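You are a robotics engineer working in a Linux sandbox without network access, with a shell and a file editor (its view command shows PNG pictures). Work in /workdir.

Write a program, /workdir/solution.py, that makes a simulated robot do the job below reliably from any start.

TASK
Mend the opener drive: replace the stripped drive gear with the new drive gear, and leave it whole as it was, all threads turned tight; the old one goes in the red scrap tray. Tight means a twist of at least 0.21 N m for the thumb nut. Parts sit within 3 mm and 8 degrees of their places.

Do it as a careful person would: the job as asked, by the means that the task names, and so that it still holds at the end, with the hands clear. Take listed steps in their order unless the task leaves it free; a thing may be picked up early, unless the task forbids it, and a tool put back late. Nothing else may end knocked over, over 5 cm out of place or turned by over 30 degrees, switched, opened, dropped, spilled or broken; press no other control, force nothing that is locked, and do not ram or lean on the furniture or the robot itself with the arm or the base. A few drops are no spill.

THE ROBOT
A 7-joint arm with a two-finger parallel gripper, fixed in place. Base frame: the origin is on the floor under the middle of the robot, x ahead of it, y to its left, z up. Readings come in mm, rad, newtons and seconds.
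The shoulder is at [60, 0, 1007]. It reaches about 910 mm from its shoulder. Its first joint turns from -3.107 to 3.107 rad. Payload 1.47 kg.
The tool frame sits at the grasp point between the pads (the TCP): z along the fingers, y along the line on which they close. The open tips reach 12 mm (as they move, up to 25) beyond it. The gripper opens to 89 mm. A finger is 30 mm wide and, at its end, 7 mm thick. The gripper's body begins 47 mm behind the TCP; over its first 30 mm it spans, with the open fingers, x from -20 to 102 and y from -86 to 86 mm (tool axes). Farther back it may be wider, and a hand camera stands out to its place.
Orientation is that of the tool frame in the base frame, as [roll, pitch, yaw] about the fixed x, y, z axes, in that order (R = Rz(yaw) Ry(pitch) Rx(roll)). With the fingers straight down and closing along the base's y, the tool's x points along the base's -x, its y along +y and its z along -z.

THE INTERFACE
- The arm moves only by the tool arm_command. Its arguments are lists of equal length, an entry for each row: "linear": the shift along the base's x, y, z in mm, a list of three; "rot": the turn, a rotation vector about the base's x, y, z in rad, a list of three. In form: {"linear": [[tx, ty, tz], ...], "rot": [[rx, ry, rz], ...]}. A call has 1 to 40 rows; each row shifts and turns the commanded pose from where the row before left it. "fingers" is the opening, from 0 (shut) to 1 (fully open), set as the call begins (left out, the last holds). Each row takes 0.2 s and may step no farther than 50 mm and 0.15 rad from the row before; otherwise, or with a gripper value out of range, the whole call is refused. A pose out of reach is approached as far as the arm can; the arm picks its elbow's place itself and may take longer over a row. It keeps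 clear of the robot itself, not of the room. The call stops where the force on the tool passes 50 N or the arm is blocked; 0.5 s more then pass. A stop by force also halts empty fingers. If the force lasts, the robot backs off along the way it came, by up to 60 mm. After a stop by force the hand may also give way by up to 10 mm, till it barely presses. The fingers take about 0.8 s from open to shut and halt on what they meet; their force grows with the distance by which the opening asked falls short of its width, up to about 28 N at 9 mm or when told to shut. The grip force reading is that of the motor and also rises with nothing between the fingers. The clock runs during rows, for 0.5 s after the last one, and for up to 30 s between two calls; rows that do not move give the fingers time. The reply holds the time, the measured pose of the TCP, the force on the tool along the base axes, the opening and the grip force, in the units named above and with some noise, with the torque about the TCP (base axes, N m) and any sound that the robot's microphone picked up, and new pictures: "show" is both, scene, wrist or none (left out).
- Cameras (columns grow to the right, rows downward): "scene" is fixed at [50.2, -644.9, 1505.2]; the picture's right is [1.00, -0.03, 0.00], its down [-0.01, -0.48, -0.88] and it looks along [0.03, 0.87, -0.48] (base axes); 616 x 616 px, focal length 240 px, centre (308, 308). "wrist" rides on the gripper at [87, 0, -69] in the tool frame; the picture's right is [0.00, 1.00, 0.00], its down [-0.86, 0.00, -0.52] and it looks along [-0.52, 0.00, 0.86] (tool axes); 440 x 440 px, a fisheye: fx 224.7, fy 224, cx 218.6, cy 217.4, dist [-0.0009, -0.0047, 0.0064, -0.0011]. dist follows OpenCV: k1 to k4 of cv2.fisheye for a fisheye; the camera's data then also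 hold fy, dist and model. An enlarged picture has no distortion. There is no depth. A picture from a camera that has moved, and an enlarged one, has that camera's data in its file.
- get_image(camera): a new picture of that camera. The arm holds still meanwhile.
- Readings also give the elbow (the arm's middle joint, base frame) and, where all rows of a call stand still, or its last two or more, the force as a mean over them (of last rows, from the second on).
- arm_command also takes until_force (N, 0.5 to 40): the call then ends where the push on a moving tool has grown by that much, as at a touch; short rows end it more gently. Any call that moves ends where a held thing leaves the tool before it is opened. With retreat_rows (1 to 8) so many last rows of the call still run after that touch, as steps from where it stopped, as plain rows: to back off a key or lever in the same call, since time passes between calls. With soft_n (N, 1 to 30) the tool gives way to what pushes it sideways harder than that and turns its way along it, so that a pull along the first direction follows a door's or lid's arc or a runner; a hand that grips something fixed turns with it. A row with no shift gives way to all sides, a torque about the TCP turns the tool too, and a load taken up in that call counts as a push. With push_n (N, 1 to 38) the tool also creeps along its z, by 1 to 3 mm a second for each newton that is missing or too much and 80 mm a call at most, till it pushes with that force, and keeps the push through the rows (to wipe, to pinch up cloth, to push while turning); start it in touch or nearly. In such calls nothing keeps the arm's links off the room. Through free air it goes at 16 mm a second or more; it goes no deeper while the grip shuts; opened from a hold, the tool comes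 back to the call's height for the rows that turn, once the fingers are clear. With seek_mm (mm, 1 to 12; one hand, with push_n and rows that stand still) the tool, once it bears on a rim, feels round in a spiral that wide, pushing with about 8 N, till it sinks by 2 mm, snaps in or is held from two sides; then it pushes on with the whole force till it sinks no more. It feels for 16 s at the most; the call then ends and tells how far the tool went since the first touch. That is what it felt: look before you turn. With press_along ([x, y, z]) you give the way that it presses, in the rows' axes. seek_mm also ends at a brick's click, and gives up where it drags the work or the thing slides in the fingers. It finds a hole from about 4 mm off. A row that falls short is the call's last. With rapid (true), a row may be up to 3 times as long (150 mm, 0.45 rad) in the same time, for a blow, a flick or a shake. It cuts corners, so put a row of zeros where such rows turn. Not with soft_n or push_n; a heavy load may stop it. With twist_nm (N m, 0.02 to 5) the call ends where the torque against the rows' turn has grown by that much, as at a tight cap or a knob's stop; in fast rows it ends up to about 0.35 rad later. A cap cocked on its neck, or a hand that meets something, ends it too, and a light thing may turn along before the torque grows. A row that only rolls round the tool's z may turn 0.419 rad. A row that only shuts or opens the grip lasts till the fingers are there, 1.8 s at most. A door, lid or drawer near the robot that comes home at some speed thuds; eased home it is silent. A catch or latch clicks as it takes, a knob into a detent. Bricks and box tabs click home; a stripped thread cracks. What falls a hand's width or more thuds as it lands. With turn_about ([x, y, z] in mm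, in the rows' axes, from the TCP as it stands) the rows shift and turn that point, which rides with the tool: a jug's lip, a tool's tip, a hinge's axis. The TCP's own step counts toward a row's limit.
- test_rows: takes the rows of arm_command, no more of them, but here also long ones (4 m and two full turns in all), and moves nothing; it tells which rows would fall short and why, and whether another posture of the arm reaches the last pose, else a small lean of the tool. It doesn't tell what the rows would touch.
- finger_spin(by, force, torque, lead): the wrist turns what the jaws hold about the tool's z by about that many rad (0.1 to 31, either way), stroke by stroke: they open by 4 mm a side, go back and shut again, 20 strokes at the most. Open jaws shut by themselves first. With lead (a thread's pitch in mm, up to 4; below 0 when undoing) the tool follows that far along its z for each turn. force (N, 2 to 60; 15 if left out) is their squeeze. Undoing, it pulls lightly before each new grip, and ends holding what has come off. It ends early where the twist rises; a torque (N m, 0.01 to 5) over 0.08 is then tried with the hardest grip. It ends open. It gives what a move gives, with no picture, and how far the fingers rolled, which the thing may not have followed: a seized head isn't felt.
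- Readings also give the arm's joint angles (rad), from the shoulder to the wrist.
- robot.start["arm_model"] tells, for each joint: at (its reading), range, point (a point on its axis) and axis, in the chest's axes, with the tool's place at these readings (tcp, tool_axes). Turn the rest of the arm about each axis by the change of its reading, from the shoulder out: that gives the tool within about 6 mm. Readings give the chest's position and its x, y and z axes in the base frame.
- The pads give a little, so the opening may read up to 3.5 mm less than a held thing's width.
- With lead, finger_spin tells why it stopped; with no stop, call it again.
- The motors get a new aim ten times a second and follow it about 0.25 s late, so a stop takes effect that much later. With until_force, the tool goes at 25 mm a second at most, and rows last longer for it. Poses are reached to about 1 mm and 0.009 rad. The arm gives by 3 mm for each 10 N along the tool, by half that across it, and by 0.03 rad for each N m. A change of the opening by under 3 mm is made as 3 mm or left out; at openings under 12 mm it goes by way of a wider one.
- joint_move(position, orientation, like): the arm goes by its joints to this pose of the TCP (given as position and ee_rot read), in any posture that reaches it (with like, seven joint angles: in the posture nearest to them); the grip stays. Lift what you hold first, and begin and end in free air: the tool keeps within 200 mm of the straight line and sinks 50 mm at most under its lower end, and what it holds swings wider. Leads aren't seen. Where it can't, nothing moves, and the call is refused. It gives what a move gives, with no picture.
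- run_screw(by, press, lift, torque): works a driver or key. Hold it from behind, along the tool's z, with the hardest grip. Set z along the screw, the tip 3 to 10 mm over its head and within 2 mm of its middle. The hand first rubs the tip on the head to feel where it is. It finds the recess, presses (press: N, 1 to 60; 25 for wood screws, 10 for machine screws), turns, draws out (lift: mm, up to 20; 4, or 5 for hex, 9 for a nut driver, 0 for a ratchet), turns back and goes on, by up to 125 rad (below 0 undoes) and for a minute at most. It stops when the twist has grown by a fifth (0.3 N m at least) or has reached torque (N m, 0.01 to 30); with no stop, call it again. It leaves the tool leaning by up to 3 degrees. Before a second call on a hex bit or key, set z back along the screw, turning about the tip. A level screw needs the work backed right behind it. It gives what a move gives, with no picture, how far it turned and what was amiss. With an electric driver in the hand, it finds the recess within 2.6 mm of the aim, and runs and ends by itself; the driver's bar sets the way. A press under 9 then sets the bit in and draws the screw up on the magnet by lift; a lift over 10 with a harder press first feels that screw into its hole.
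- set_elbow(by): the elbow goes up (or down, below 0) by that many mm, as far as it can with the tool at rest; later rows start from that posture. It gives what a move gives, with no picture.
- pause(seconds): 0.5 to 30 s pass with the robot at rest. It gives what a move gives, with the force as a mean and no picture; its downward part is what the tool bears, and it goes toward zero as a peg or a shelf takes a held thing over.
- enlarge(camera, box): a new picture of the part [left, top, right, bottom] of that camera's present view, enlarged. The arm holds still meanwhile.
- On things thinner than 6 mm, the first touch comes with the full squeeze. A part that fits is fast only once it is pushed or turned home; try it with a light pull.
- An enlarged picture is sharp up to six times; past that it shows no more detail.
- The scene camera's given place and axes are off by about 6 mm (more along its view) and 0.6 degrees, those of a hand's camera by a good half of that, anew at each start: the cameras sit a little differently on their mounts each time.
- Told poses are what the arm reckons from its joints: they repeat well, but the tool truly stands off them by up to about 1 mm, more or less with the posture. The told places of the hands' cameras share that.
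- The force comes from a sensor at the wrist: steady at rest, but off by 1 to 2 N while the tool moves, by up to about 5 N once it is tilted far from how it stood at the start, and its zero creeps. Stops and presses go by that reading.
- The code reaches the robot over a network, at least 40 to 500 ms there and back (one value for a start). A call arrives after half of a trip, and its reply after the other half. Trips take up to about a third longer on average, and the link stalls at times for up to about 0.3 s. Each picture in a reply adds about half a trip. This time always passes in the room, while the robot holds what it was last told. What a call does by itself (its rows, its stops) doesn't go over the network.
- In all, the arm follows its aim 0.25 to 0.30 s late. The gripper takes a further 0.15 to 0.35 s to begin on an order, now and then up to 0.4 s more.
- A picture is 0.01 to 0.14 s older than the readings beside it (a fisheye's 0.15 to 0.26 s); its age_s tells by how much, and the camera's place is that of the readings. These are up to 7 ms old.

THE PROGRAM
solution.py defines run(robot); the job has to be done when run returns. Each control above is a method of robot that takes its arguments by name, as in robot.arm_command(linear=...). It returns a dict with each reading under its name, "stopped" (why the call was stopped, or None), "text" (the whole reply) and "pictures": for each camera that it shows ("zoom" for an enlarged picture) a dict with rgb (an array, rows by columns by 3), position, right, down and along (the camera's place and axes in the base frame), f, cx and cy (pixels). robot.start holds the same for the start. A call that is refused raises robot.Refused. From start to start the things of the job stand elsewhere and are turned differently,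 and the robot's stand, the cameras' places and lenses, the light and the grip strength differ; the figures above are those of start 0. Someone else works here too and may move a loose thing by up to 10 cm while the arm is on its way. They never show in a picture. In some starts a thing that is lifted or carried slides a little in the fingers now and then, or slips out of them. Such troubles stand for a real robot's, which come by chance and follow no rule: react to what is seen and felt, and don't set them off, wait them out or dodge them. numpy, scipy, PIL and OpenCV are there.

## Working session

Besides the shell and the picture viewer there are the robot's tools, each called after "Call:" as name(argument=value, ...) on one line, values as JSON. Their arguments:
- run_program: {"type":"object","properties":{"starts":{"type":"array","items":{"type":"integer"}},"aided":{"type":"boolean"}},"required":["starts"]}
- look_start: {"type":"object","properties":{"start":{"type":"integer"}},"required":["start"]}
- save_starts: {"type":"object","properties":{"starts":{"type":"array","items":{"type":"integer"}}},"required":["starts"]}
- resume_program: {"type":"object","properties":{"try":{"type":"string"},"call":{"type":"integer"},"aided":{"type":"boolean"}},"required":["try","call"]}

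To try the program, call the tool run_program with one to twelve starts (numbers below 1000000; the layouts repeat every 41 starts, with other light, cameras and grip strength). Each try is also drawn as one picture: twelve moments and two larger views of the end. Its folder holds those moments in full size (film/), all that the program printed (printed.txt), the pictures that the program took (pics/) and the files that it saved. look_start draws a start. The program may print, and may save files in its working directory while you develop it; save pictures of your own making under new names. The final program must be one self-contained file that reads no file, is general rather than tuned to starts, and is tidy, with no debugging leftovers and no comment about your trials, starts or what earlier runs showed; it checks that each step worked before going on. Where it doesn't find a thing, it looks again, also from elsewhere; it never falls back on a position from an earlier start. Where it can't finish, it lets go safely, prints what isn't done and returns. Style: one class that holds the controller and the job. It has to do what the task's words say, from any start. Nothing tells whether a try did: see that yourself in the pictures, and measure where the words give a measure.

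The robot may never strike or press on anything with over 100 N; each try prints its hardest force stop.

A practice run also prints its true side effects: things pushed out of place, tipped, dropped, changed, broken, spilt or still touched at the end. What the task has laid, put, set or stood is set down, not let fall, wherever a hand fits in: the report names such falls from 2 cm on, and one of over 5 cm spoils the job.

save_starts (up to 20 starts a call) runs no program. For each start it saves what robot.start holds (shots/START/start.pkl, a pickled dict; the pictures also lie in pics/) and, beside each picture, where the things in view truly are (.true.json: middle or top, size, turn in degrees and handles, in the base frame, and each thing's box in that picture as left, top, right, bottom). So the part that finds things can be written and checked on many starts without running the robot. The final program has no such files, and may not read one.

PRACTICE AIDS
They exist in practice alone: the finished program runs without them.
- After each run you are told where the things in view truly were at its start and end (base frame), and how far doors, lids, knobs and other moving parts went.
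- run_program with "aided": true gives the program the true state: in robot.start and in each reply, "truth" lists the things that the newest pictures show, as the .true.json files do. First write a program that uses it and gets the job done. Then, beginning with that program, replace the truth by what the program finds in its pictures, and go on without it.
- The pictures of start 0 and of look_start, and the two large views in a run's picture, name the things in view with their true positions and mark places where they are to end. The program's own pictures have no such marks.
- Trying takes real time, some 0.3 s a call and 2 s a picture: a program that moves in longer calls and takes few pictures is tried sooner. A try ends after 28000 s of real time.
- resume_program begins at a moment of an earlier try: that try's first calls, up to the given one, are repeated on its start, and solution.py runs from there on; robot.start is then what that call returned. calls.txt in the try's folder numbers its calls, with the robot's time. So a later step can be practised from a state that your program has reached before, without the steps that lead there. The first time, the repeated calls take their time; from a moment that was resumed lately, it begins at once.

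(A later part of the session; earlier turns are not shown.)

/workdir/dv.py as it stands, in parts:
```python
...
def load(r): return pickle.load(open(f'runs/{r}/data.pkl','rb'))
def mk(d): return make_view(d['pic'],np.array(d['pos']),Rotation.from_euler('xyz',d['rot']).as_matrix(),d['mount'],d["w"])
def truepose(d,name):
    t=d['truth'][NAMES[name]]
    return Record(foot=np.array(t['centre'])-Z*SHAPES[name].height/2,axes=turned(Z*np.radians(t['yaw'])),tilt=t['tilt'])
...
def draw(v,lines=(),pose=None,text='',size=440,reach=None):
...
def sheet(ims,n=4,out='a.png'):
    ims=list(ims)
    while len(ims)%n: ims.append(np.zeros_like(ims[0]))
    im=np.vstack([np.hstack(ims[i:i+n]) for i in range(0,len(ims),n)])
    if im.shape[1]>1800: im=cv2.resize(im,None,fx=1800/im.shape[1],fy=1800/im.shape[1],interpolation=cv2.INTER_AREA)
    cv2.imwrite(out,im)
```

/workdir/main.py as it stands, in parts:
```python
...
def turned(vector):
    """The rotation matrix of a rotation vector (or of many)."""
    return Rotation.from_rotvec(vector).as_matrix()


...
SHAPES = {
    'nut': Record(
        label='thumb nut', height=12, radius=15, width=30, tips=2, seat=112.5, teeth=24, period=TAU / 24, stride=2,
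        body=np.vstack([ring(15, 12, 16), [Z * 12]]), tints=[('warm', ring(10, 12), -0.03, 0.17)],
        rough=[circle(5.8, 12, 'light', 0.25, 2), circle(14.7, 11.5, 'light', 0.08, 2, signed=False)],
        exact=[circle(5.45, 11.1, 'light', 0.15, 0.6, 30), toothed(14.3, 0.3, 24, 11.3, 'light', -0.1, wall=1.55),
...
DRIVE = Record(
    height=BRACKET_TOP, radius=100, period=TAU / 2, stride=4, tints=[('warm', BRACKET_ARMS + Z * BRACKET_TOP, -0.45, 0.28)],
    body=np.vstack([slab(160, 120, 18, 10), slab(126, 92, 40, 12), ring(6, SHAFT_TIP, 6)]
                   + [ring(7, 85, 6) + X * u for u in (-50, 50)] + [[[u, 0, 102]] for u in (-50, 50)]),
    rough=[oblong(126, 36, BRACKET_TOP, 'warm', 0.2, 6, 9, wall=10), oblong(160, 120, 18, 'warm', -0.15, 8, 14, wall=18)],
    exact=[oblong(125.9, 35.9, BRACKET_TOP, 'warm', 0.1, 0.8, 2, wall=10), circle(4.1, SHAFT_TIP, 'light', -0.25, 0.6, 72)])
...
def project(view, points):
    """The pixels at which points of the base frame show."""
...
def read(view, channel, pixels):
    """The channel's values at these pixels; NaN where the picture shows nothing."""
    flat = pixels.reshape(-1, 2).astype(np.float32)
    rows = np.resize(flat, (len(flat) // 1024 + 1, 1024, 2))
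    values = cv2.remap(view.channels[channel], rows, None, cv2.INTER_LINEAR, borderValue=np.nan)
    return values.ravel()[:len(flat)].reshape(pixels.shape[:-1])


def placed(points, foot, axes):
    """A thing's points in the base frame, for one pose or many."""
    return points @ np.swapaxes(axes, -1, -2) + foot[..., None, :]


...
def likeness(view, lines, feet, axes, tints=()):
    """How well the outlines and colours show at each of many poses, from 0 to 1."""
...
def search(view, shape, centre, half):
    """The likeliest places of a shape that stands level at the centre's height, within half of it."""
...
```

Call:
run_program(starts=[12,17,23,11,1,5], aided=true)

```text
start 12: the program ran to its end; ended at 808 s after 432 calls; force stops 0; side effects: none; picture: runs/020_start12/film.png
truly, at the start (base frame, mm): new drive gear middle [598.0, 491.0, 758.0], turned -69.0 degrees; shaft bracket middle [417.0, 502.0, 830.0], turned -45.0 degrees; limit gear middle [417.0, 502.0, 844.0], turned -45.0 degrees; thumb nut middle [417.0, 502.0, 858.0], turned -45.0 degrees; stripped drive gear middle [417.0, 502.0, 804.0], turned -45.0 degrees; scrap top [223.0, 589.0, 744.0], turned -50.0 degrees; red scrap tray middle [223.0, 589.0, 755.0], turned -50.0 degrees
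truly, at the end (base frame, mm): new drive gear middle [417.0, 503.0, 804.0], turned 135.0 degrees; shaft bracket middle [417.0, 503.0, 830.0], turned -45.0 degrees; limit gear middle [417.0, 502.0, 844.0], turned -47.0 degrees; thumb nut middle [417.0, 502.0, 858.0], turned -168.0 degrees; stripped drive gear middle [222.0, 588.0, 762.0], turned -45.0 degrees; scrap top [223.0, 589.0, 744.0], turned -50.0 degrees; red scrap tray middle [223.0, 589.0, 755.0], turned -50.0 degrees; leaflet middle [623.0, 748.0, 873.0], turned -33.0 degrees
. 0.] [-0.   -0.   -0.03] () -> [416.9, 502.0, 879.3] F [-2.5, -0.3, 0.1] T 0.14 w 30.0 q7 1.81  
        . 416 t779 [0. 0. 0.] [-0.   -0.   -0.03] () -> [416.9, 502.1, 879.3] F [-2.3, -0.1, 0.4] T 0.13 w 29.7 q7 1.836  
        . 417 t781 [0. 0. 0.] [-0.   -0.   -0.03] () -> [416.9, 502.1, 879.2] F [-2.3, -0.3, 0.3] T 0.11 w 29.7 q7 1.869  
        . 418 t782 [0. 0. 0.] [-0.   -0.   -0.03] () -> [416.8, 502.2, 879.2] F [-2.4, -0.1, 0.4] T 0.08 w 29.7 q7 1.894  
        . 419 t784 [0. 0. 0.] [-0.   -0.   -0.03] () -> [416.8, 502.3, 879.2] F [-0.8, 1.1, -0.7] T 0.03 w 29.0 q7 1.93  
        . 420 t785 [0. 0. 0.] [-0.   -0.   -0.03] () -> [416.7, 502.4, 879.2] F [-0.9, 1.7, -0.4] T 0.05 w 29.0 q7 1.957  
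        . 421 t787 [0. 0. 0.] [-0.   -0.   -0.03] () -> [416.7, 502.4, 879.2] F [-1.8, -0.4, -0.6] T 0.18 w 28.7 q7 1.983  
        . 422 t788 [0. 0. 0.] [-0.   -0.   -0.03] () -> [416.7, 502.5, 879.2] F [-0.2, 1.4, -0.6] T 0.21 w 28.7 q7 2.011  
        . 423 t790 [0. 0. 0.] [-0.   -0.   -0.03] () -> [416.6, 502.7, 879.1] F [-0.9, 1.2, -0.6] T 0.25 w 29.0 q7 2.037  
        . 424 t791 [0. 0. 0.] [-0.   -0.   -0.03] () -> [416.8, 502.4, 879.1] F [-1.7, 2.2, -0.3] T 0.3 w 29.0 q7 2.061  
      < tighten True  cpu 0.0
      . 425 t793 [0. 0. 0.] [0. 0. 0.] ((fingers, 0.47)) -> [416.8, 502.3, 879.1] F [-1.6, 0.3, -0.8] T -0.02 w 41.6 q7 2.072  
      . 426 t794 [ 0.    0.   23.25] [-0. -0.  0.] () -> [417.7, 501.8, 902.9] F [-1.6, -0.1, -0.8] T 0.0 w 41.6 q7 2.073  
      . 427 t796 [-1.   0.3  0. ] [-0.  0. -0.] () -> [416.0, 502.7, 902.3] F [-1.8, 0.2, -0.5] T -0.01 w 41.6 q7 2.075  
    < screw_on True  cpu 0.3
    > on_shaft (nut)  t796 call 427
      . 428 t802 [ 0.59 -0.25  0.  ] [0.   0.   3.53] ((fingers, 1.00)) -> [416.6, 501.7, 902.2] F [-1.4, 0.2, -0.3] T -0.01 w 88.8 q7 -1.244  
      . 429 t803 [0.   0.15 0.  ] [-0.   -0.   -0.01] ((fingers, 1.00)) -> [416.3, 502.1, 902.5] F [-1.4, 0.4, -0.2] T -0.01 w 88.8 q7 -1.241  
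      * view 57
      ~ fit P([416.79 502.34 852.08] yaw -48.2 tilt 0.1 sc 0.88)
    < on_shaft P([416.79 502.34 852.08] yaw -48.2 tilt 0.1 sc 0.88) ERR [-0.22  0.35  0.08] yaw -0.2 tilt 0.1 vs 0 cpu 0.2
  < put_on True  cpu 0.7
< bring None  cpu 1.5
The drive is mended and the stripped gear is in the scrap tray.
> withdraw ()  t804 call 431
  . 432 t807 [-63.51 -63.77 102.  ] [-0. -0. -0.] ((fingers, 1.00)) -> [352.9, 438.4, 1004.8] F [-1.2, 0.3, -0.3] T -0.01 w 88.8 q7 -1.3  
< withdraw None  cpu 0.0
END t 807.3 calls 432 views 58

start 17: the program ran to its end; ended at 660 s after 420 calls; force stops 0; side effects: none; picture: runs/020_start17/film.png
truly, at the start (base frame, mm): new drive gear middle [483.0, 555.0, 758.0], turned -137.0 degrees; shaft bracket middle [417.0, 431.0, 830.0], turned -45.0 degrees; limit gear middle [417.0, 431.0, 844.0], turned -45.0 degrees; thumb nut middle [417.0, 431.0, 858.0], turned -45.0 degrees; stripped drive gear middle [417.0, 431.0, 804.0], turned -45.0 degrees; scrap top [314.0, 598.0, 744.0], turned -14.0 degrees; seed fence middle [6.0, 678.0, 763.0], turned -45.0 degrees; seed fence middle [36.0, 708.0, 763.0], turned -45.0 degrees; feeder perch middle [69.0, 741.0, 771.0], turned -45.0 degrees
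truly, at the end (base frame, mm): new drive gear middle [418.0, 432.0, 804.0], turned 135.0 degrees; shaft bracket middle [417.0, 432.0, 830.0], turned -46.0 degrees; limit gear middle [417.0, 432.0, 844.0], turned -49.0 degrees; thumb nut middle [417.0, 431.0, 858.0], turned -8.0 degrees; stripped drive gear middle [315.0, 599.0, 762.0], turned -49.0 degrees; scrap top [314.0, 598.0, 744.0], turned -14.0 degrees; red scrap tray middle [314.0, 598.0, 755.0], turned -14.0 degrees
   . 403 t636 [0. 0. 0.] [-0.   -0.   -0.03] () -> [416.2, 431.4, 880.0] F [-2.2, 0.5, -0.3] T 0.15 w 30.0 q7 0.974  
        . 404 t637 [0. 0. 0.] [-0.   -0.   -0.03] () -> [416.8, 431.2, 879.9] F [-2.4, 0.0, -0.1] T 0.06 w 29.5 q7 1.002  
        . 405 t638 [0. 0. 0.] [-0.   -0.   -0.03] () -> [417.0, 431.2, 879.9] F [-0.1, 0.5, -0.3] T 0.12 w 29.5 q7 1.035  
        . 406 t640 [0. 0. 0.] [-0.   -0.   -0.03] () -> [417.2, 431.1, 879.9] F [0.0, -0.9, -0.4] T 0.06 w 29.5 q7 1.068  
        . 407 t641 [0. 0. 0.] [-0.   -0.   -0.03] () -> [417.1, 431.1, 879.9] F [0.3, 0.3, -0.4] T 0.02 w 29.3 q7 1.093  
        . 408 t642 [0. 0. 0.] [-0.   -0.   -0.03] () -> [417.1, 431.1, 879.9] F [0.7, -0.2, -0.3] T 0.07 w 29.3 q7 1.121  
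        . 409 t643 [0. 0. 0.] [-0.   -0.   -0.03] () -> [417.0, 431.1, 879.9] F [0.6, 0.4, -0.5] T 0.18 w 29.3 q7 1.148  
        . 410 t644 [0. 0. 0.] [-0.   -0.   -0.03] () -> [417.0, 431.1, 879.9] F [0.1, -0.6, -0.4] T 0.17 w 28.8 q7 1.175  
        . 411 t646 [0. 0. 0.] [-0.   -0.   -0.03] () -> [416.9, 431.2, 879.9] F [-1.5, -1.9, 0.8] T 0.15 w 28.8 q7 1.204  
        . 412 t647 [0. 0. 0.] [-0.   -0.   -0.03] () -> [416.8, 431.2, 879.9] F [0.7, 0.4, -0.5] T 0.23 w 29.3 q7 1.234  
        . 413 t648 [0. 0. 0.] [-0.   -0.   -0.03] () -> [416.8, 431.2, 879.9] F [-1.2, -1.8, 1.1] T 0.29 w 29.3 q7 1.264  
        . 414 t650 [0. 0. 0.] [-0.   -0.   -0.03] () -> [416.7, 431.3, 879.8] F [0.2, -0.2, -0.3] T 0.31 w 29.3 q7 1.29  
      < tighten True  cpu 0.0
      . 415 t651 [0. 0. 0.] [0. 0. 0.] ((fingers, 0.47)) -> [416.9, 431.1, 879.9] F [0.2, -0.3, -0.4] T -0.01 w 41.5 q7 1.299  
      . 416 t652 [ 0.    0.   23.21] [-0. -0.  0.] () -> [416.7, 431.0, 903.2] F [0.1, -0.5, -0.8] T -0.02 w 41.5 q7 1.304  
    < screw_on True  cpu 0.3
    > on_shaft (nut)  t652 call 416
      . 417 t657 [ 0.59 -0.37  0.  ] [0.   0.   2.82] ((fingers, 1.00)) -> [416.9, 431.0, 903.5] F [0.1, -0.3, -0.3] T -0.01 w 88.8 q7 -1.424  
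      * view 58
      ~ fit P([416.94 430.9  852.71] yaw -37.5 tilt 0.1 sc 0.88)
    < on_shaft P([416.94 430.9  852.71] yaw -37.5 tilt 0.1 sc 0.88) ERR [-0.08 -0.11  0.71] yaw 0.5 tilt 0.1 vs 0 cpu 0.2
  < put_on True  cpu 0.8
< bring None  cpu 1.8
The drive is mended and the stripped gear is in the scrap tray.
> withdraw ()  t658 call 419
  . 420 t660 [-63.62 -63.66 102.  ] [-0. -0. -0.] ((fingers, 1.00)) -> [353.7, 367.8, 1005.5] F [-0.1, -0.4, -0.2] T -0.01 w 88.8 q7 -1.471  
< withdraw None  cpu 0.0
END t 660.2 calls 420 views 59

start 23: the program ran to its end; ended at 806 s after 518 calls; force stops 0; side effects: none; picture: runs/020_start23/film.png
truly, at the start (base frame, mm): new drive gear middle [573.0, 486.0, 758.0], turned -7.0 degrees; shaft bracket middle [417.0, 573.0, 830.0], turned -45.0 degrees; limit gear middle [417.0, 573.0, 844.0], turned -45.0 degrees; thumb nut middle [417.0, 573.0, 858.0], turned -45.0 degrees; stripped drive gear middle [417.0, 573.0, 804.0], turned -45.0 degrees; scrap top [255.0, 651.0, 744.0], turned -30.0 degrees; seed fence middle [6.0, 820.0, 763.0], turned -45.0 degrees
truly, at the end (base frame, mm): new drive gear middle [418.0, 572.0, 804.0], turned -42.0 degrees; shaft bracket middle [418.0, 572.0, 830.0], turned -45.0 degrees; limit gear middle [417.0, 572.0, 844.0], turned -71.0 degrees; thumb nut middle [417.0, 573.0, 858.0], turned -165.0 degrees; stripped drive gear middle [256.0, 650.0, 762.0], turned -45.0 degrees; scrap top [255.0, 651.0, 744.0], turned -30.0 degrees; red scrap tray middle [255.0, 651.0, 755.0], turned -30.0 degrees; leaflet middle [530.0, 809.0, 873.0], turned -36.0 degrees
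0. 0.] [-0.   -0.   -0.03] () -> [416.5, 573.0, 879.3] F [-0.3, -0.6, -1.8] T 0.21 w 30.0 q7 -1.67  
        . 502 t785 [0. 0. 0.] [-0.   -0.   -0.03] () -> [416.8, 572.9, 879.3] F [-2.2, -1.0, -2.2] T 0.15 w 30.0 q7 -1.648  
        . 503 t786 [0. 0. 0.] [-0.   -0.   -0.03] () -> [417.0, 572.8, 879.4] F [-0.5, -1.0, -1.9] T 0.14 w 30.0 q7 -1.618  
        . 504 t788 [0. 0. 0.] [-0.   -0.   -0.03] () -> [417.1, 572.8, 879.6] F [0.4, 1.1, -3.4] T 0.13 w 29.6 q7 -1.587  
        . 505 t789 [0. 0. 0.] [-0.   -0.   -0.03] () -> [417.5, 572.9, 879.6] F [0.3, -1.2, -0.2] T 0.07 w 29.6 q7 -1.559  
        . 506 t790 [0. 0. 0.] [-0.   -0.   -0.03] () -> [417.3, 573.0, 879.7] F [-0.5, -1.1, -0.3] T 0.02 w 29.6 q7 -1.531  
        . 507 t791 [0. 0. 0.] [-0.   -0.   -0.03] () -> [417.5, 572.9, 879.8] F [-0.1, -0.9, -0.2] T 0.0 w 29.2 q7 -1.499  
        . 508 t793 [0. 0. 0.] [-0.   -0.   -0.03] () -> [417.3, 573.0, 879.8] F [-0.4, -0.1, -0.1] T 0.09 w 29.2 q7 -1.477  
        . 509 t794 [0. 0. 0.] [-0.   -0.   -0.03] () -> [417.3, 572.9, 879.9] F [-0.1, -1.2, -0.1] T 0.19 w 28.8 q7 -1.447  
        . 510 t795 [0. 0. 0.] [-0.   -0.   -0.03] () -> [417.2, 573.0, 880.0] F [0.5, 1.5, -0.7] T 0.23 w 29.2 q7 -1.419  
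        . 511 t796 [0. 0. 0.] [-0.   -0.   -0.03] () -> [417.2, 573.0, 880.1] F [0.4, 1.5, -0.7] T 0.29 w 29.2 q7 -1.393  
        . 512 t798 [0. 0. 0.] [-0.   -0.   -0.03] () -> [416.9, 573.0, 880.2] F [-0.6, -1.4, -0.2] T 0.37 w 29.2 q7 -1.365  
      < tighten True  cpu 0.0
      . 513 t800 [0. 0. 0.] [0. 0. 0.] ((fingers, 0.47)) -> [416.9, 573.0, 879.8] F [0.2, 0.3, -0.1] T -0.01 w 41.6 q7 -1.356  
      . 514 t801 [ 0.    0.   23.68] [-0.  0. -0.] () -> [415.9, 573.0, 903.4] F [0.3, 0.2, -0.3] T -0.02 w 41.6 q7 -1.363  
    < screw_on True  cpu 0.3
    > on_shaft (nut)  t801 call 514
      . 515 t802 [ 0.42  0.04 -0.02] [ 0.   -0.   -0.18] ((fingers, 1.00)) -> [417.5, 572.6, 903.3] F [0.3, 0.2, -0.1] T -0.02 w 88.8 q7 -1.192  
      * view 68
      ~ fit P([417.2  572.88 852.19] yaw -44.9 tilt 0.2 sc 0.87)
    < on_shaft P([417.2  572.88 852.19] yaw -44.9 tilt 0.2 sc 0.87) ERR [ 0.18 -0.11  0.19] yaw 0.1 tilt 0.2 vs 0 cpu 0.2
  < put_on True  cpu 0.7
< bring None  cpu 2.3
The drive is mended and the stripped gear is in the scrap tray.
> withdraw ()  t803 call 517
  . 518 t806 [-63.61 -63.67 102.  ] [ 0. -0. -0.] ((fingers, 1.00)) -> [353.5, 509.4, 1005.5] F [0.4, 0.3, 0.2] T -0.02 w 88.8 q7 -1.171  
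< withdraw None  cpu 0.0
END t 805.6 calls 518 views 69

start 11: the program ran to its end; ended at 609 s after 369 calls; force stops 0; side effects: none; picture: runs/020_start11/film.png
truly, at the start (base frame, mm): new drive gear middle [524.0, 443.0, 758.0], turned -73.0 degrees; shaft bracket middle [417.0, 573.0, 830.0], turned -45.0 degrees; limit gear middle [417.0, 573.0, 844.0], turned -45.0 degrees; thumb nut middle [417.0, 573.0, 858.0], turned -45.0 degrees; stripped drive gear middle [417.0, 573.0, 804.0], turned -45.0 degrees; scrap top [209.0, 693.0, 744.0], turned -46.0 degrees; red scrap tray middle [209.0, 693.0, 755.0], turned -46.0 degrees; leaflet middle [552.0, 703.0, 873.0], turned -45.0 degrees
truly, at the end (base frame, mm): new drive gear middle [417.0, 573.0, 804.0], turned 136.0 degrees; bronze bushing middle [274.0, 589.0, 747.0], turned -50.0 degrees; shaft bracket middle [403.0, 412.0, 745.0], turned -45.0 degrees; limit gear middle [330.0, 485.0, 748.0], turned -45.0 degrees; thumb nut middle [289.0, 536.0, 746.0], turned 149.0 degrees; stripped drive gear middle [210.0, 678.0, 762.0], turned -45.0 degrees; scrap top [209.0, 693.0, 744.0], turned -46.0 degrees; leaflet middle [552.0, 703.0, 873.0], turned -45.0 degrees; red scrap tray middle [209.0, 693.0, 755.0], turned -46.0 degrees
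7, 1006.4] F [0.2, 0.2, 0.0] T -0.01 w 88.4 q7 -1.297  
    > sight (bush, [ 374.7  529.7 1006.4], 300, (0, 30, 65, 100))  t595 call 358
      * view 67
      ~ search bronze bushing (P([274.2  588.2  740.47] yaw 0.0 tilt 0.0 sc 0.64), P([202.2  618.2  740.47] yaw 0.0 tilt 0.0 sc 0.48), P([170.7  649.7  740.47] yaw 0.0 tilt 0.0 sc 0.36))
      ~ search bronze bushing (P([378.3  632.91 770.47] yaw 0.0 tilt 0.0 sc 0.05), P([342.3  580.41 770.47] yaw 0.0 tilt 0.0 sc 0.02))
      ~ search bronze bushing (P([373.8  629.91 805.47] yaw 0.0 tilt 0.0 sc 0.04))
      ~ search bronze bushing (P([366.3  623.91 840.47] yaw 0.0 tilt 0.0 sc 0.04))
      > inspect (bush, P([274.2  588.2  740.47] yaw 0.0 tilt 0.0 sc 0.64))  t597 call 360
        * view 68
        ~ fit P([274.63 590.14 737.38] yaw 1.0 tilt 2.7 sc 0.73)
      < inspect P([274.55 589.72 740.45] yaw 41.2 tilt 0.0 sc 0.72) ERR [0.55 0.72 0.45] yaw 1.2 tilt 0.0 vs 0 cpu 0.2
    < sight True ERR [0.55 0.72 0.45] yaw 5.0 tilt 0.0 vs 0 cpu 0.3
  < locate None  cpu 0.6
  > pick (bush)  t597 call 361
    > plan_grasp (bush)  t597 call 361
    < plan_grasp (-0.79, 0.00)  cpu 0.1
    . 362 t600 [-100.3    59.42 -102.33] [ 0. -0.  0.] ((fingers, 0.38)) -> [275.2, 588.7, 903.2] F [0.3, 0.2, 0.1] T -0.01 w 33.7 q7 -1.084  
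    . 363 t600 [-0.05  0.42  0.  ] [ 0. -0.  0.] ((fingers, 0.38)) -> [275.0, 589.7, 902.7] F [0.3, 0.2, -0.4] T 0.0 w 33.7 q7 -1.084  
    . 364 t602 [  0.     0.   -83.52] [-0.  0.  0.] () -> [274.6, 589.7, 819.9] F [0.1, 0.5, -0.4] T 0.0 w 33.7 q7 -1.086  
    > inspect (bush, P([274.55 589.72 740.45] yaw -45.0 tilt 0.0 sc 0.72))  t602 call 364
      * view 69
      ~ fit P([274.93 589.65 740.64] yaw -45.0 tilt 0.4 sc 1.00)
    < inspect None TRUE [274.0, 589.0, 747.0] tilt 0 cpu 0.2
  < pick False  cpu 0.2
< bring RAISED RuntimeError('the bronze bushing could not be brought to its place')
Stopped: the bronze bushing could not be brought to its place. Not done: fit the bronze bushing, fit the shaft bracket, fit the limit gear, fit the thumb nut.
> withdraw ()  t603 call 366
  . 367 t606 [ 0.    0.   83.69] [-0. -0. -0.] () -> [274.6, 589.2, 904.5] F [0.4, 0.3, -0.4] T 0.0 w 33.7 q7 -1.089  
  . 368 t607 [ 0.    0.   -0.43] [-0. -0. -0.] () -> [274.6, 589.2, 903.2] F [0.4, 0.4, -0.6] T 0.0 w 33.7 q7 -1.089  
  . 369 t609 [ 79.08 -80.42 102.  ] [-0.  0. -0.] ((fingers, 1.00)) -> [353.3, 508.7, 1005.0] F [-0.2, 0.6, -0.8] T 0.0 w 88.7 q7 -1.285  
< withdraw None  cpu 0.0
END t 608.9 calls 369 views 70

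start 1: the program ran to its end; ended at 33 s after 18 calls; force stops 0; side effects: none; picture: runs/020_start1/film.png
truly, at the start (base frame, mm): new drive gear middle [530.0, -29.0, 758.0], turned 78.0 degrees; shaft bracket middle [650.0, 10.0, 830.0], turned -90.0 degrees; limit gear middle [650.0, 10.0, 844.0], turned -90.0 degrees; thumb nut middle [650.0, 10.0, 858.0], turned -90.0 degrees; stripped drive gear middle [650.0, 10.0, 804.0], turned -90.0 degrees; scrap top [618.0, 247.0, 744.0], turned -84.0 degrees
truly, at the end (base frame, mm): new drive gear middle [530.0, -29.0, 758.0], turned 78.0 degrees; shaft bracket middle [650.0, 10.0, 830.0], turned -90.0 degrees; limit gear middle [650.0, 10.0, 844.0], turned -90.0 degrees; thumb nut middle [650.0, 10.0, 858.0], turned -90.0 degrees; stripped drive gear middle [650.0, 10.0, 804.0], turned -90.0 degrees; scrap top [618.0, 247.0, 744.0], turned -84.0 degrees
 [0] () -> [592.3, -0.0, 1024.0] F [-0.2, -0.1, 0.0] T 0.0 w 88.8 q7 -1.485  
  * view 0
  > drive_in ((view0), 0.45)  t9 call 3
    ~ search drive (P([664.  12. 740.] yaw 103.1 tilt 0.0 sc 0.19), P([  84. -248.  740.] yaw 74.5 tilt 0.0 sc 0.05), P([780. -76. 740.] yaw 0.0 tilt 0.0 sc 0.03))
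  < drive_in False  cpu 0.5
  . 4 t11 [ 509.45   22.21 1127.  ] [0] () -> [509.9, 21.6, 1126.4] F [-0.2, 0.1, 0.0] T 0.0 w 88.8 q7 -1.58  
  * view 1
  > drive_in ((view1), 0.35)  t12 call 6
    ~ search drive (P([660.  12. 740.] yaw 97.4 tilt 0.0 sc 0.27), P([ -92. -288.  740.] yaw 34.4 tilt 0.0 sc 0.08), P([-348. -508.  740.] yaw 177.6 tilt 0.0 sc 0.08))
  < drive_in False  cpu 0.7
  . 7 t16 [ 418.07 -272.56 1127.  ] [0] () -> [418.7, -270.8, 1126.9] F [-0.2, 0.0, -0.1] T 0.0 w 88.8 q7 -1.566  
  * view 2
  > drive_in ((view2), 0.35)  t17 call 9
    ~ search drive (P([-284. -224.  740.] yaw 5.7 tilt 0.0 sc 0.21), P([-404. -212.  740.] yaw 17.2 tilt 0.0 sc 0.07), P([ 112. -244.  740.] yaw 85.9 tilt 0.0 sc 0.06))
  < drive_in False  cpu 0.9
  . 10 t21 [ 389.45  306.53 1127.  ] [0] () -> [389.3, 306.1, 1127.0] F [-0.1, 0.0, -0.1] T 0.0 w 88.8 q7 -1.566  
  * view 3
  > drive_in ((view3), 0.35)  t22 call 12
    ~ search drive (P([676.  88. 740.] yaw 40.1 tilt 0.0 sc 0.11), P([664. 444. 740.] yaw 85.9 tilt 0.0 sc 0.06), P([628. 552. 740.] yaw 149.0 tilt 0.0 sc 0.03))
  < drive_in False  cpu 0.7
  . 13 t26 [ 158.28 -439.14 1127.  ] [0] () -> [157.3, -439.8, 1127.5] F [-0.1, 0.1, 0.5] T 0.0 w 88.8 q7 -1.564  
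  * view 4
  > drive_in ((view4), 0.35)  t27 call 15
    ~ search drive (P([-112. -680.  740.] yaw 131.8 tilt 0.0 sc 0.11), P([ -32. -380.  740.] yaw 85.9 tilt 0.0 sc 0.03), P([-120. -316.  740.] yaw 166.2 tilt 0.0 sc 0.01))
  < drive_in False  cpu 0.7
  . 16 t32 [ 114.51  446.69 1127.  ] [0] () -> [114.6, 446.6, 1127.7] F [-0.2, 0.1, 0.3] T -0.01 w 88.8 q7 -1.578  
  * view 5
  > drive_in ((view5), 0.35)  t33 call 18
    ~ search drive ()
  < drive_in False  cpu 0.1
< find_drive RAISED RuntimeError('the drive was not found')
Stopped: the drive was not found. Not done: find the drive, find the new drive gear, find the scrap tray, take off the thumb nut, take off the limit gear, take off the shaft bracket, take off the bronze bushing, look at the scrap tray, scrap the stripped gear, fit the new drive gear, fit the bronze bushing, fit the shaft bracket, fit the limit gear, fit the thumb nut.
> withdraw ()  t33 call 18
< withdraw None  cpu 0.0
END t 32.8 calls 18 views 6

start 5: the program ran to its end; ended at 747 s after 424 calls; force stops 0; side effects: none; picture: runs/020_start5/film.png
truly, at the start (base frame, mm): new drive gear middle [587.0, 347.0, 758.0], turned -128.0 degrees; shaft bracket middle [417.0, 431.0, 830.0], turned -45.0 degrees; limit gear middle [417.0, 431.0, 844.0], turned -45.0 degrees; thumb nut middle [417.0, 431.0, 858.0], turned -45.0 degrees; stripped drive gear middle [417.0, 431.0, 804.0], turned -45.0 degrees; scrap top [274.0, 560.0, 744.0], turned -45.0 degrees
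truly, at the end (base frame, mm): new drive gear middle [417.0, 432.0, 804.0], turned 135.0 degrees; shaft bracket middle [417.0, 432.0, 830.0], turned -45.0 degrees; limit gear middle [417.0, 432.0, 844.0], turned -47.0 degrees; thumb nut middle [417.0, 431.0, 858.0], turned 3.0 degrees; stripped drive gear middle [276.0, 558.0, 762.0], turned -48.0 degrees; scrap top [274.0, 560.0, 744.0], turned -45.0 degrees; red scrap tray middle [274.0, 560.0, 755.0], turned -45.0 degrees; leaflet middle [474.0, 642.0, 873.0], turned -45.0 degrees
08 t717 [ 0.   0.  -1.2] [0. 0. 0.] () -> [417.2, 431.5, 882.0] F [-0.3, -1.0, 2.5] T -0.01 w 30.0 q7 -1.803  
      . 409 t722 [ 0.    0.   -0.91] [ 0.  -0.  -3.8] ((twist_nm, 0.13)) -> [417.4, 431.1, 880.9] F [0.8, 0.3, 0.0] T -0.03 w 29.2 q7 1.403 stopped in row 20: the torque grew by the amount asked; the commanded pose is now the meas 
      > tighten (-0.01)  t722 call 409
        . 410 t723 [0. 0. 0.] [-0.    0.   -0.03] () -> [417.4, 431.1, 880.9] F [0.3, 0.0, -0.1] T 0.06 w 29.2 q7 1.429  
        . 411 t725 [0. 0. 0.] [-0.    0.   -0.03] () -> [417.4, 431.1, 880.9] F [0.0, -0.4, 0.0] T 0.03 w 29.2 q7 1.454  
        . 412 t726 [0. 0. 0.] [-0.    0.   -0.03] () -> [417.4, 431.1, 880.9] F [0.5, 0.3, 0.0] T 0.07 w 29.2 q7 1.484  
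        . 413 t727 [0. 0. 0.] [-0.    0.   -0.03] () -> [417.4, 431.0, 880.9] F [0.0, -0.3, 0.0] T 0.07 w 29.2 q7 1.511  
        . 414 t729 [0. 0. 0.] [-0.    0.   -0.03] () -> [417.3, 431.1, 880.9] F [-0.5, -1.1, 0.4] T 0.11 w 29.2 q7 1.543  
        . 415 t730 [0. 0. 0.] [-0.    0.   -0.03] () -> [417.3, 431.2, 880.8] F [-0.5, -0.9, 0.3] T 0.13 w 28.9 q7 1.566  
        . 416 t732 [0. 0. 0.] [-0.    0.   -0.03] () -> [417.1, 431.3, 880.8] F [-1.1, -1.5, 1.3] T 0.25 w 28.9 q7 1.597  
        . 417 t733 [0. 0. 0.] [-0.    0.   -0.03] () -> [417.0, 431.3, 880.8] F [1.0, 0.8, 0.3] T 0.25 w 29.2 q7 1.623  
        . 418 t734 [0. 0. 0.] [-0.    0.   -0.03] () -> [417.0, 431.4, 880.8] F [-0.5, -1.2, 1.4] T 0.3 w 29.2 q7 1.653  
      < tighten True  cpu 0.0
      . 419 t736 [0. 0. 0.] [0. 0. 0.] ((fingers, 0.47)) -> [417.4, 431.1, 880.8] F [0.1, -0.3, 0.1] T -0.01 w 42.4 q7 1.662  
      . 420 t737 [ 0.    0.   22.88] [-0. -0.  0.] () -> [416.9, 430.9, 904.1] F [-0.1, -0.3, 0.0] T 0.0 w 42.4 q7 1.66  
    < screw_on True  cpu 0.3
    > on_shaft (nut)  t737 call 420
      . 421 t743 [0.11 0.71 0.  ] [ 0.   -0.    3.13] ((fingers, 1.00)) -> [417.6, 431.2, 903.8] F [0.1, 0.0, 0.0] T 0.0 w 88.8 q7 -1.333  
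      * view 61
      ~ fit P([417.61 431.53 853.52] yaw -41.5 tilt 0.2 sc 0.87)
    < on_shaft P([417.61 431.53 853.52] yaw -41.5 tilt 0.2 sc 0.87) ERR [0.61 0.51 1.52] yaw 0.5 tilt 0.2 vs 0 cpu 0.2
  < put_on True  cpu 0.7
< bring None  cpu 1.7
The drive is mended and the stripped gear is in the scrap tray.
> withdraw ()  t744 call 423
  . 424 t747 [-63.55 -63.72 102.  ] [-0. -0.  0.] ((fingers, 1.00)) -> [354.2, 367.6, 1006.0] F [0.6, -0.5, -0.2] T 0.0 w 88.8 q7 -1.473  
< withdraw None  cpu 0.0
END t 746.8 calls 424 views 62
```

```bash
cd /workdir; head -12 runs/020_start1/printed.txt | cut -c1-200; cat > u4.py <<'EOF'
from dv import *
ims=[]
D=load('020_start1')
for d in D[:4]: ims.append(draw(mk(d),text=d['tag']))
D=load('020_start11')
for d in D[-4:]: ims.append(draw(mk(d),text=d['tag']))
sheet(ims,4)
d=D[-1]; v=mk(d); p=truepose(d,'bush'); p.foot+=[0.9,.65,.6]; s=SHAPES['bush']
for l in s.rough: print(likeness(v,[l],p.foot,p.axes))
for ch,pts,val,tol in s.tints: print(ch,read(v,ch,project(v,placed(pts,p.foot,p.axes))))
d=load('020_start1')[0]; v=mk(d); foot=np.array([650,10,740.]); ax=turned(Z*-np.pi/2)
for l in DRIVE.rough: print(likeness(v,[l],foot,ax))
for ch,pts,val,tol in DRIVE.tints: print(ch,read(v,ch,project(v,placed(pts,foot,ax))))
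EOF
python u4.py
```

```text
> find_drive ()  t0 call 0
  > drive_in ((view-1, view-1), 0.35)  t0 call 0
    ~ search drive (P([652.  -4. 740.] yaw 85.9 tilt 0.0 sc 0.61), P([-224. -584.  740.] yaw 80.2 tilt 0.0 sc 0.17), P([664. 436. 740.] yaw 103.1 tilt 0.0 sc 0.09))
    ~ search drive (P([652.  12. 740.] yaw 91.7 tilt 0.0 sc 0.55), P([656. 444. 740.] yaw 97.4 tilt 0.0 sc 0.07), P([668. 344. 740.] yaw 108.9 tilt 0.0 sc 0.03))
  < drive_in True  cpu 5.4
  . 1 t8 [ 592.15    0.24 1025.  ] [0] () -> [592.3, -0.0, 1024.0] F [-0.2, -0.1, 0.0] T 0.0 w 88.8 q7 -1.485  
  * view 0
  > drive_in ((view0), 0.45)  t9 call 3
    ~ search drive (P([664.  12. 740.] yaw 103.1 tilt 0.0 sc 0.19), P([  84. -248.  740.] yaw 74.5 tilt 0.0 sc 0.05), P([780. -76. 740.] yaw 0.0 tilt 0.0 sc 0.03))
  < drive_in False  cpu 0.5
  . 4 t11 [ 509.45   22.21 1127.  ] [0] () -> [509.9, 21.6, 1126.4] F [-0.2, 0.1, 0.0] T 0.0 w 88.8 q7 -1.58  
  * view 1
0.999996026357015
0.9076249599456787
warm [0.03 0.05 0.06 0.08 0.07 0.05 0.04 0.03 0.02 0.01 0.01 0.02]
red [-0.03 -0.03 -0.03 -0.02 -0.02 -0.03 -0.03 -0.03 -0.03 -0.03 -0.03 -0.03]
0.8907468914985657
0.7773092269897461
warm [-0.45 -0.4  -0.44 -0.42 -0.36 -0.39 -0.37 -0.39]
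```

View /workdir/a.png

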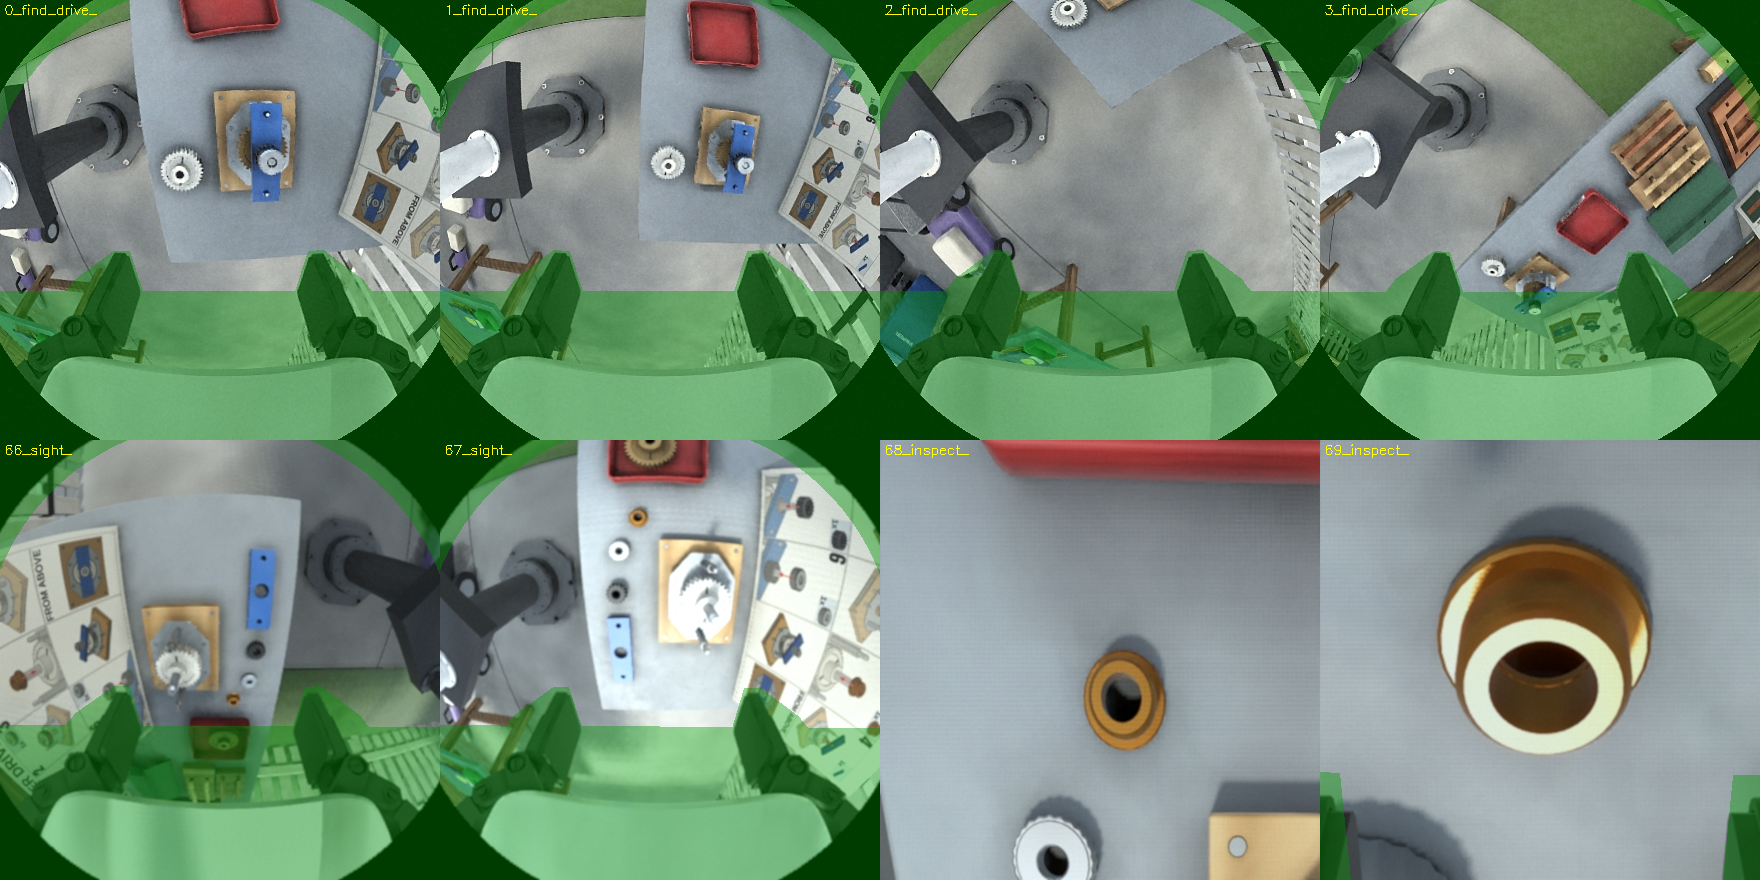

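```bash
cd /workdir; cat > an.py <<'EOF'
import sys,re,glob
import numpy as np
for r in sorted(sum([glob.glob('runs/'+a) for a in sys.argv[1:]],[])):
    L=open(r+'/printed.txt').read().split('\n'); print('=====',r,[l for l in L if l.startswith(('END','Stopped','Traceback','The hand'))])
    ctx='';n=None
    for i,l in enumerate(L):
        s=l.strip(); why=None
        if s.startswith('> bring'): ctx=s[8:].split(')')[0]
        if s.startswith('> slide_on'): n=i
        if s.startswith('< slide_on') and i-n>2: why='slide %d calls'%(i-n-1)
        if 'RAISED' in s or re.match(r'< (inspect|on_shaft) None|< (pick|put_on|sight|measure_hold|scrap|unscrew|screw_on|tighten|calibrate|drive_in|slide_on) False|< notice_moves True',s): why=why or '!'
        m=re.search(r'ERR \[([^\]]*)\] yaw (\S+) tilt (\S+) vs (\S+)',s)
        if m:
            e=np.array(m.group(1).split(),float)
            if (np.abs(e).max()>2.3 and not s.startswith('< sight')) or np.abs(e).max()>9 or abs(float(m.group(3))-float(m.group(4)))>2.5 or float(m.group(4))>2: why='err'
        m=re.search(r'sc (\S+)\)',s)
        if m and s.startswith(('< inspect','< on_shaft')) and float(m.group(1))<0.68: why='low'
        if s.startswith('~ fit') and L[i+1].strip().startswith('< measure_hold') and float(m.group(1))<0.68: why='lowhold'
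        if s.startswith('< plan_grasp') and not re.search(r', -?0\.00\)',s): why='lean'
        if s.startswith('< plan_spot') and not re.search(r', -?0\.00\)',s): why='lean'
        if s.startswith('. ') and s.endswith("']") or s.endswith('"]'): why='text'; s=s[:14]+s[s.index('q7'):]
        if s.startswith('. '):
            m=re.search(r' F \[([^\]]*)\]',s)
            if m and np.linalg.norm(np.array(m.group(1).split(','),float))>14: why='force'
        if s.startswith('< calibrate'): why='cal'
        if why: print('  %4d %-8s %-16s %s'%(i+1,why,ctx,s[:200]))
EOF
python an.py '020_start12' '020_start17' '020_start23' '020_start5'; python an.py 020_start11 | head -20
```

```text
===== runs/020_start12 ['END t 807.3 calls 432 views 58']
    37 cal                       < calibrate True mount [ 0.79 -1.95  4.69] [-0.35  2.76 -8.24] origin [416.69 502.45 739.65] -44.88 TRUE [417.0, 502.0, 830.0] -45.0 cpu 0.4
   340 lean     (new, put_on     < plan_grasp (4.71, -0.15)  cpu 0.0
   368 slide 2 calls (new, put_on     < slide_on True  cpu 0.0
   430 err      (bush, put_on    < on_shaft P([416.57 503.51 821.21] yaw -38.8 tilt 4.4 sc 0.70) ERR [-0.38  0.98 -0.81] yaw 6.2 tilt 4.4 vs 0 cpu 0.2
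===== runs/020_start17 ['END t 660.2 calls 420 views 59']
    34 cal                       < calibrate True mount [ 5.76  3.51 -9.74] [-2.8  -6.72 -2.31] origin [416.69 430.93 740.21] -44.98 TRUE [417.0, 431.0, 830.0] -45.0 cpu 0.5
    52 !                         < sight False TRUE [314.0, 598.0, 755.0] tilt 0 cpu 0.1
   360 slide 2 calls (new, put_on     < slide_on True  cpu 0.0
   421 err      (bush, put_on    < on_shaft P([418.29 431.27 822.6 ] yaw -57.9 tilt 4.9 sc 0.72) ERR [ 0.69 -0.72  0.58] yaw 9.6 tilt 4.9 vs 0 cpu 0.1
===== runs/020_start23 ['END t 805.6 calls 518 views 69']
    34 cal                       < calibrate True mount [-2.95  0.54  3.31] [-3.23 -5.45 -2.26] origin [416.92 572.84 739.78] -44.97 TRUE [417.0, 573.0, 830.0] -45.0 cpu 0.5
   253 !        (bush, park      < notice_moves True  cpu 0.8
   364 lean     (new, put_on     < plan_grasp (5.30, -0.15)  cpu 0.0
   405 force    (new, put_on     . 262 t401 [ 0.    0.   -7.43] [ 0.  0. -0.] ((until_force, 17.50)) -> [417.5, 571.4, 841.2] F [-8.5, -4.7, 15.3] T -0.14 w 28.0 q7 -0.682
   406 force    (new, put_on     . 263 t402 [0. 0. 2.] [0. 0. 0.] () -> [417.5, 571.4, 841.2] F [-7.6, -3.2, 12.5] T -0.14 w 28.0 q7 -0.682
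   408 force    (new, put_on     . 265 t404 [ 0.    0.   -5.15] [ 0. -0.  0.] ((until_force, 19.00)) -> [417.0, 572.0, 838.8] F [-6.9, -4.6, 14.3] T -0.01 w 26.8 q7 -0.173
   411 force    (new, put_on     . 268 t408 [ 0.    0.   -2.14] [ 0. -0. -0.] ((until_force, 20.50)) -> [416.8, 573.5, 835.9] F [-7.4, -1.1, 11.9] T -0.14 w 27.6 q7 -0.775
   412 slide 23 calls (new, put_on     < slide_on True  cpu 0.1
   449 !        (bush, put_on    < pick RAISED InterruptedError()
   480 !        (bush, put_on    < pick RAISED InterruptedError()
   535 err      (bush, put_on    < on_shaft P([418.56 573.11 822.21] yaw -51.3 tilt 5.1 sc 0.71) ERR [0.94 0.16 0.18] yaw -4.3 tilt 5.1 vs 0 cpu 0.1
   671 !        (nut, put_on     < pick False  cpu 0.3
   801 !        (nut, put_on     < tighten False  cpu 0.0
===== runs/020_start5 ['END t 746.8 calls 424 views 62']
    34 cal                       < calibrate True mount [-3.37 -1.35  0.92] [ 1.24  1.3  -2.55] origin [417.51 431.81 740.78] -44.92 TRUE [417.0, 431.0, 830.0] -45.0 cpu 0.4
    52 !                         < sight False TRUE [274.0, 560.0, 755.0] tilt 0 cpu 0.2
   358 slide 2 calls (new, put_on     < slide_on True  cpu 0.0
   396 !        (bush, put_on    < pick RAISED InterruptedError()
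   411 err      (bush, put_on    < inspect P([246.14 431.68 753.76] yaw 42.0 tilt 1.1 sc 0.99) ERR [-2.74  3.62 13.76] yaw -3.0 tilt 1.1 vs 0 cpu 0.2
   412 err      (bush, put_on    < sight True ERR [-2.74  3.62 13.76] yaw 0.2 tilt 1.1 vs 0 cpu 0.2
===== runs/020_start11 ['Stopped: the bronze bushing could not be brought to its place. Not done: fit the bronze bushing, fit the shaft bracket, fit the limit gear, fit the thumb nut.', 'END t 608.9 calls 369 views 70']
    35 cal                       < calibrate True mount [-0.91  0.9  -1.8 ] [ 3.1  -2.56 -2.92] origin [417.3  572.91 740.47] -45.03 TRUE [417.0, 573.0, 830.0] -45.0 cpu 0.5
    54 !                         < sight False TRUE [209.0, 693.0, 755.0] tilt 0 cpu 0.1
   371 slide 2 calls (new, put_on     < slide_on True  cpu 0.0
   379 !        (new, put_on     < on_shaft None TRUE [417.0, 573.0, 804.0] tilt 0 cpu 0.2
   391 !        (bush, put_on    < sight False ERR [0.73 1.16 0.32] yaw 5.0 tilt 0.2 vs 0 cpu 0.1
   400 !        (bush, put_on    < sight False ERR [0.73 1.16 0.32] yaw 5.0 tilt 0.2 vs 0 cpu 0.1
   423 !        (bush, put_on    < inspect None TRUE [274.0, 589.0, 747.0] tilt 0 cpu 0.2
   424 !        (bush, put_on    < pick False  cpu 0.2
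   435 !        (bush, put_on    < sight False ERR [0.63 0.53 0.45] yaw 5.0 tilt 0.0 vs 0 cpu 0.1
   444 !        (bush, put_on    < sight False ERR [0.63 0.53 0.45] yaw 5.0 tilt 0.0 vs 0 cpu 0.2
   467 !        (bush, put_on    < inspect None TRUE [274.0, 589.0, 747.0] tilt 0 cpu 0.2
   468 !        (bush, put_on    < pick False  cpu 0.2
   478 !        (bush, put_on    < sight False ERR [0.64 0.68 0.37] yaw 5.0 tilt 0.0 vs 0 cpu 0.0
   487 !        (bush, put_on    < sight False ERR [0.64 0.68 0.37] yaw 5.0 tilt 0.0 vs 0 cpu 0.2
   510 !        (bush, put_on    < inspect None TRUE [274.0, 589.0, 747.0] tilt 0 cpu 0.2
   511 !        (bush, put_on    < pick False  cpu 0.3
   521 !        (bush, put_on    < sight False ERR [0.82 0.53 0.46] yaw 5.0 tilt 0.0 vs 0 cpu 0.1
   529 !        (bush, put_on    < sight False ERR [0.82 0.53 0.46] yaw 5.0 tilt 0.0 vs 0 cpu 0.2
   553 !        (bush, put_on    < inspect None TRUE [274.0, 589.0, 747.0] tilt 0 cpu 0.2
```

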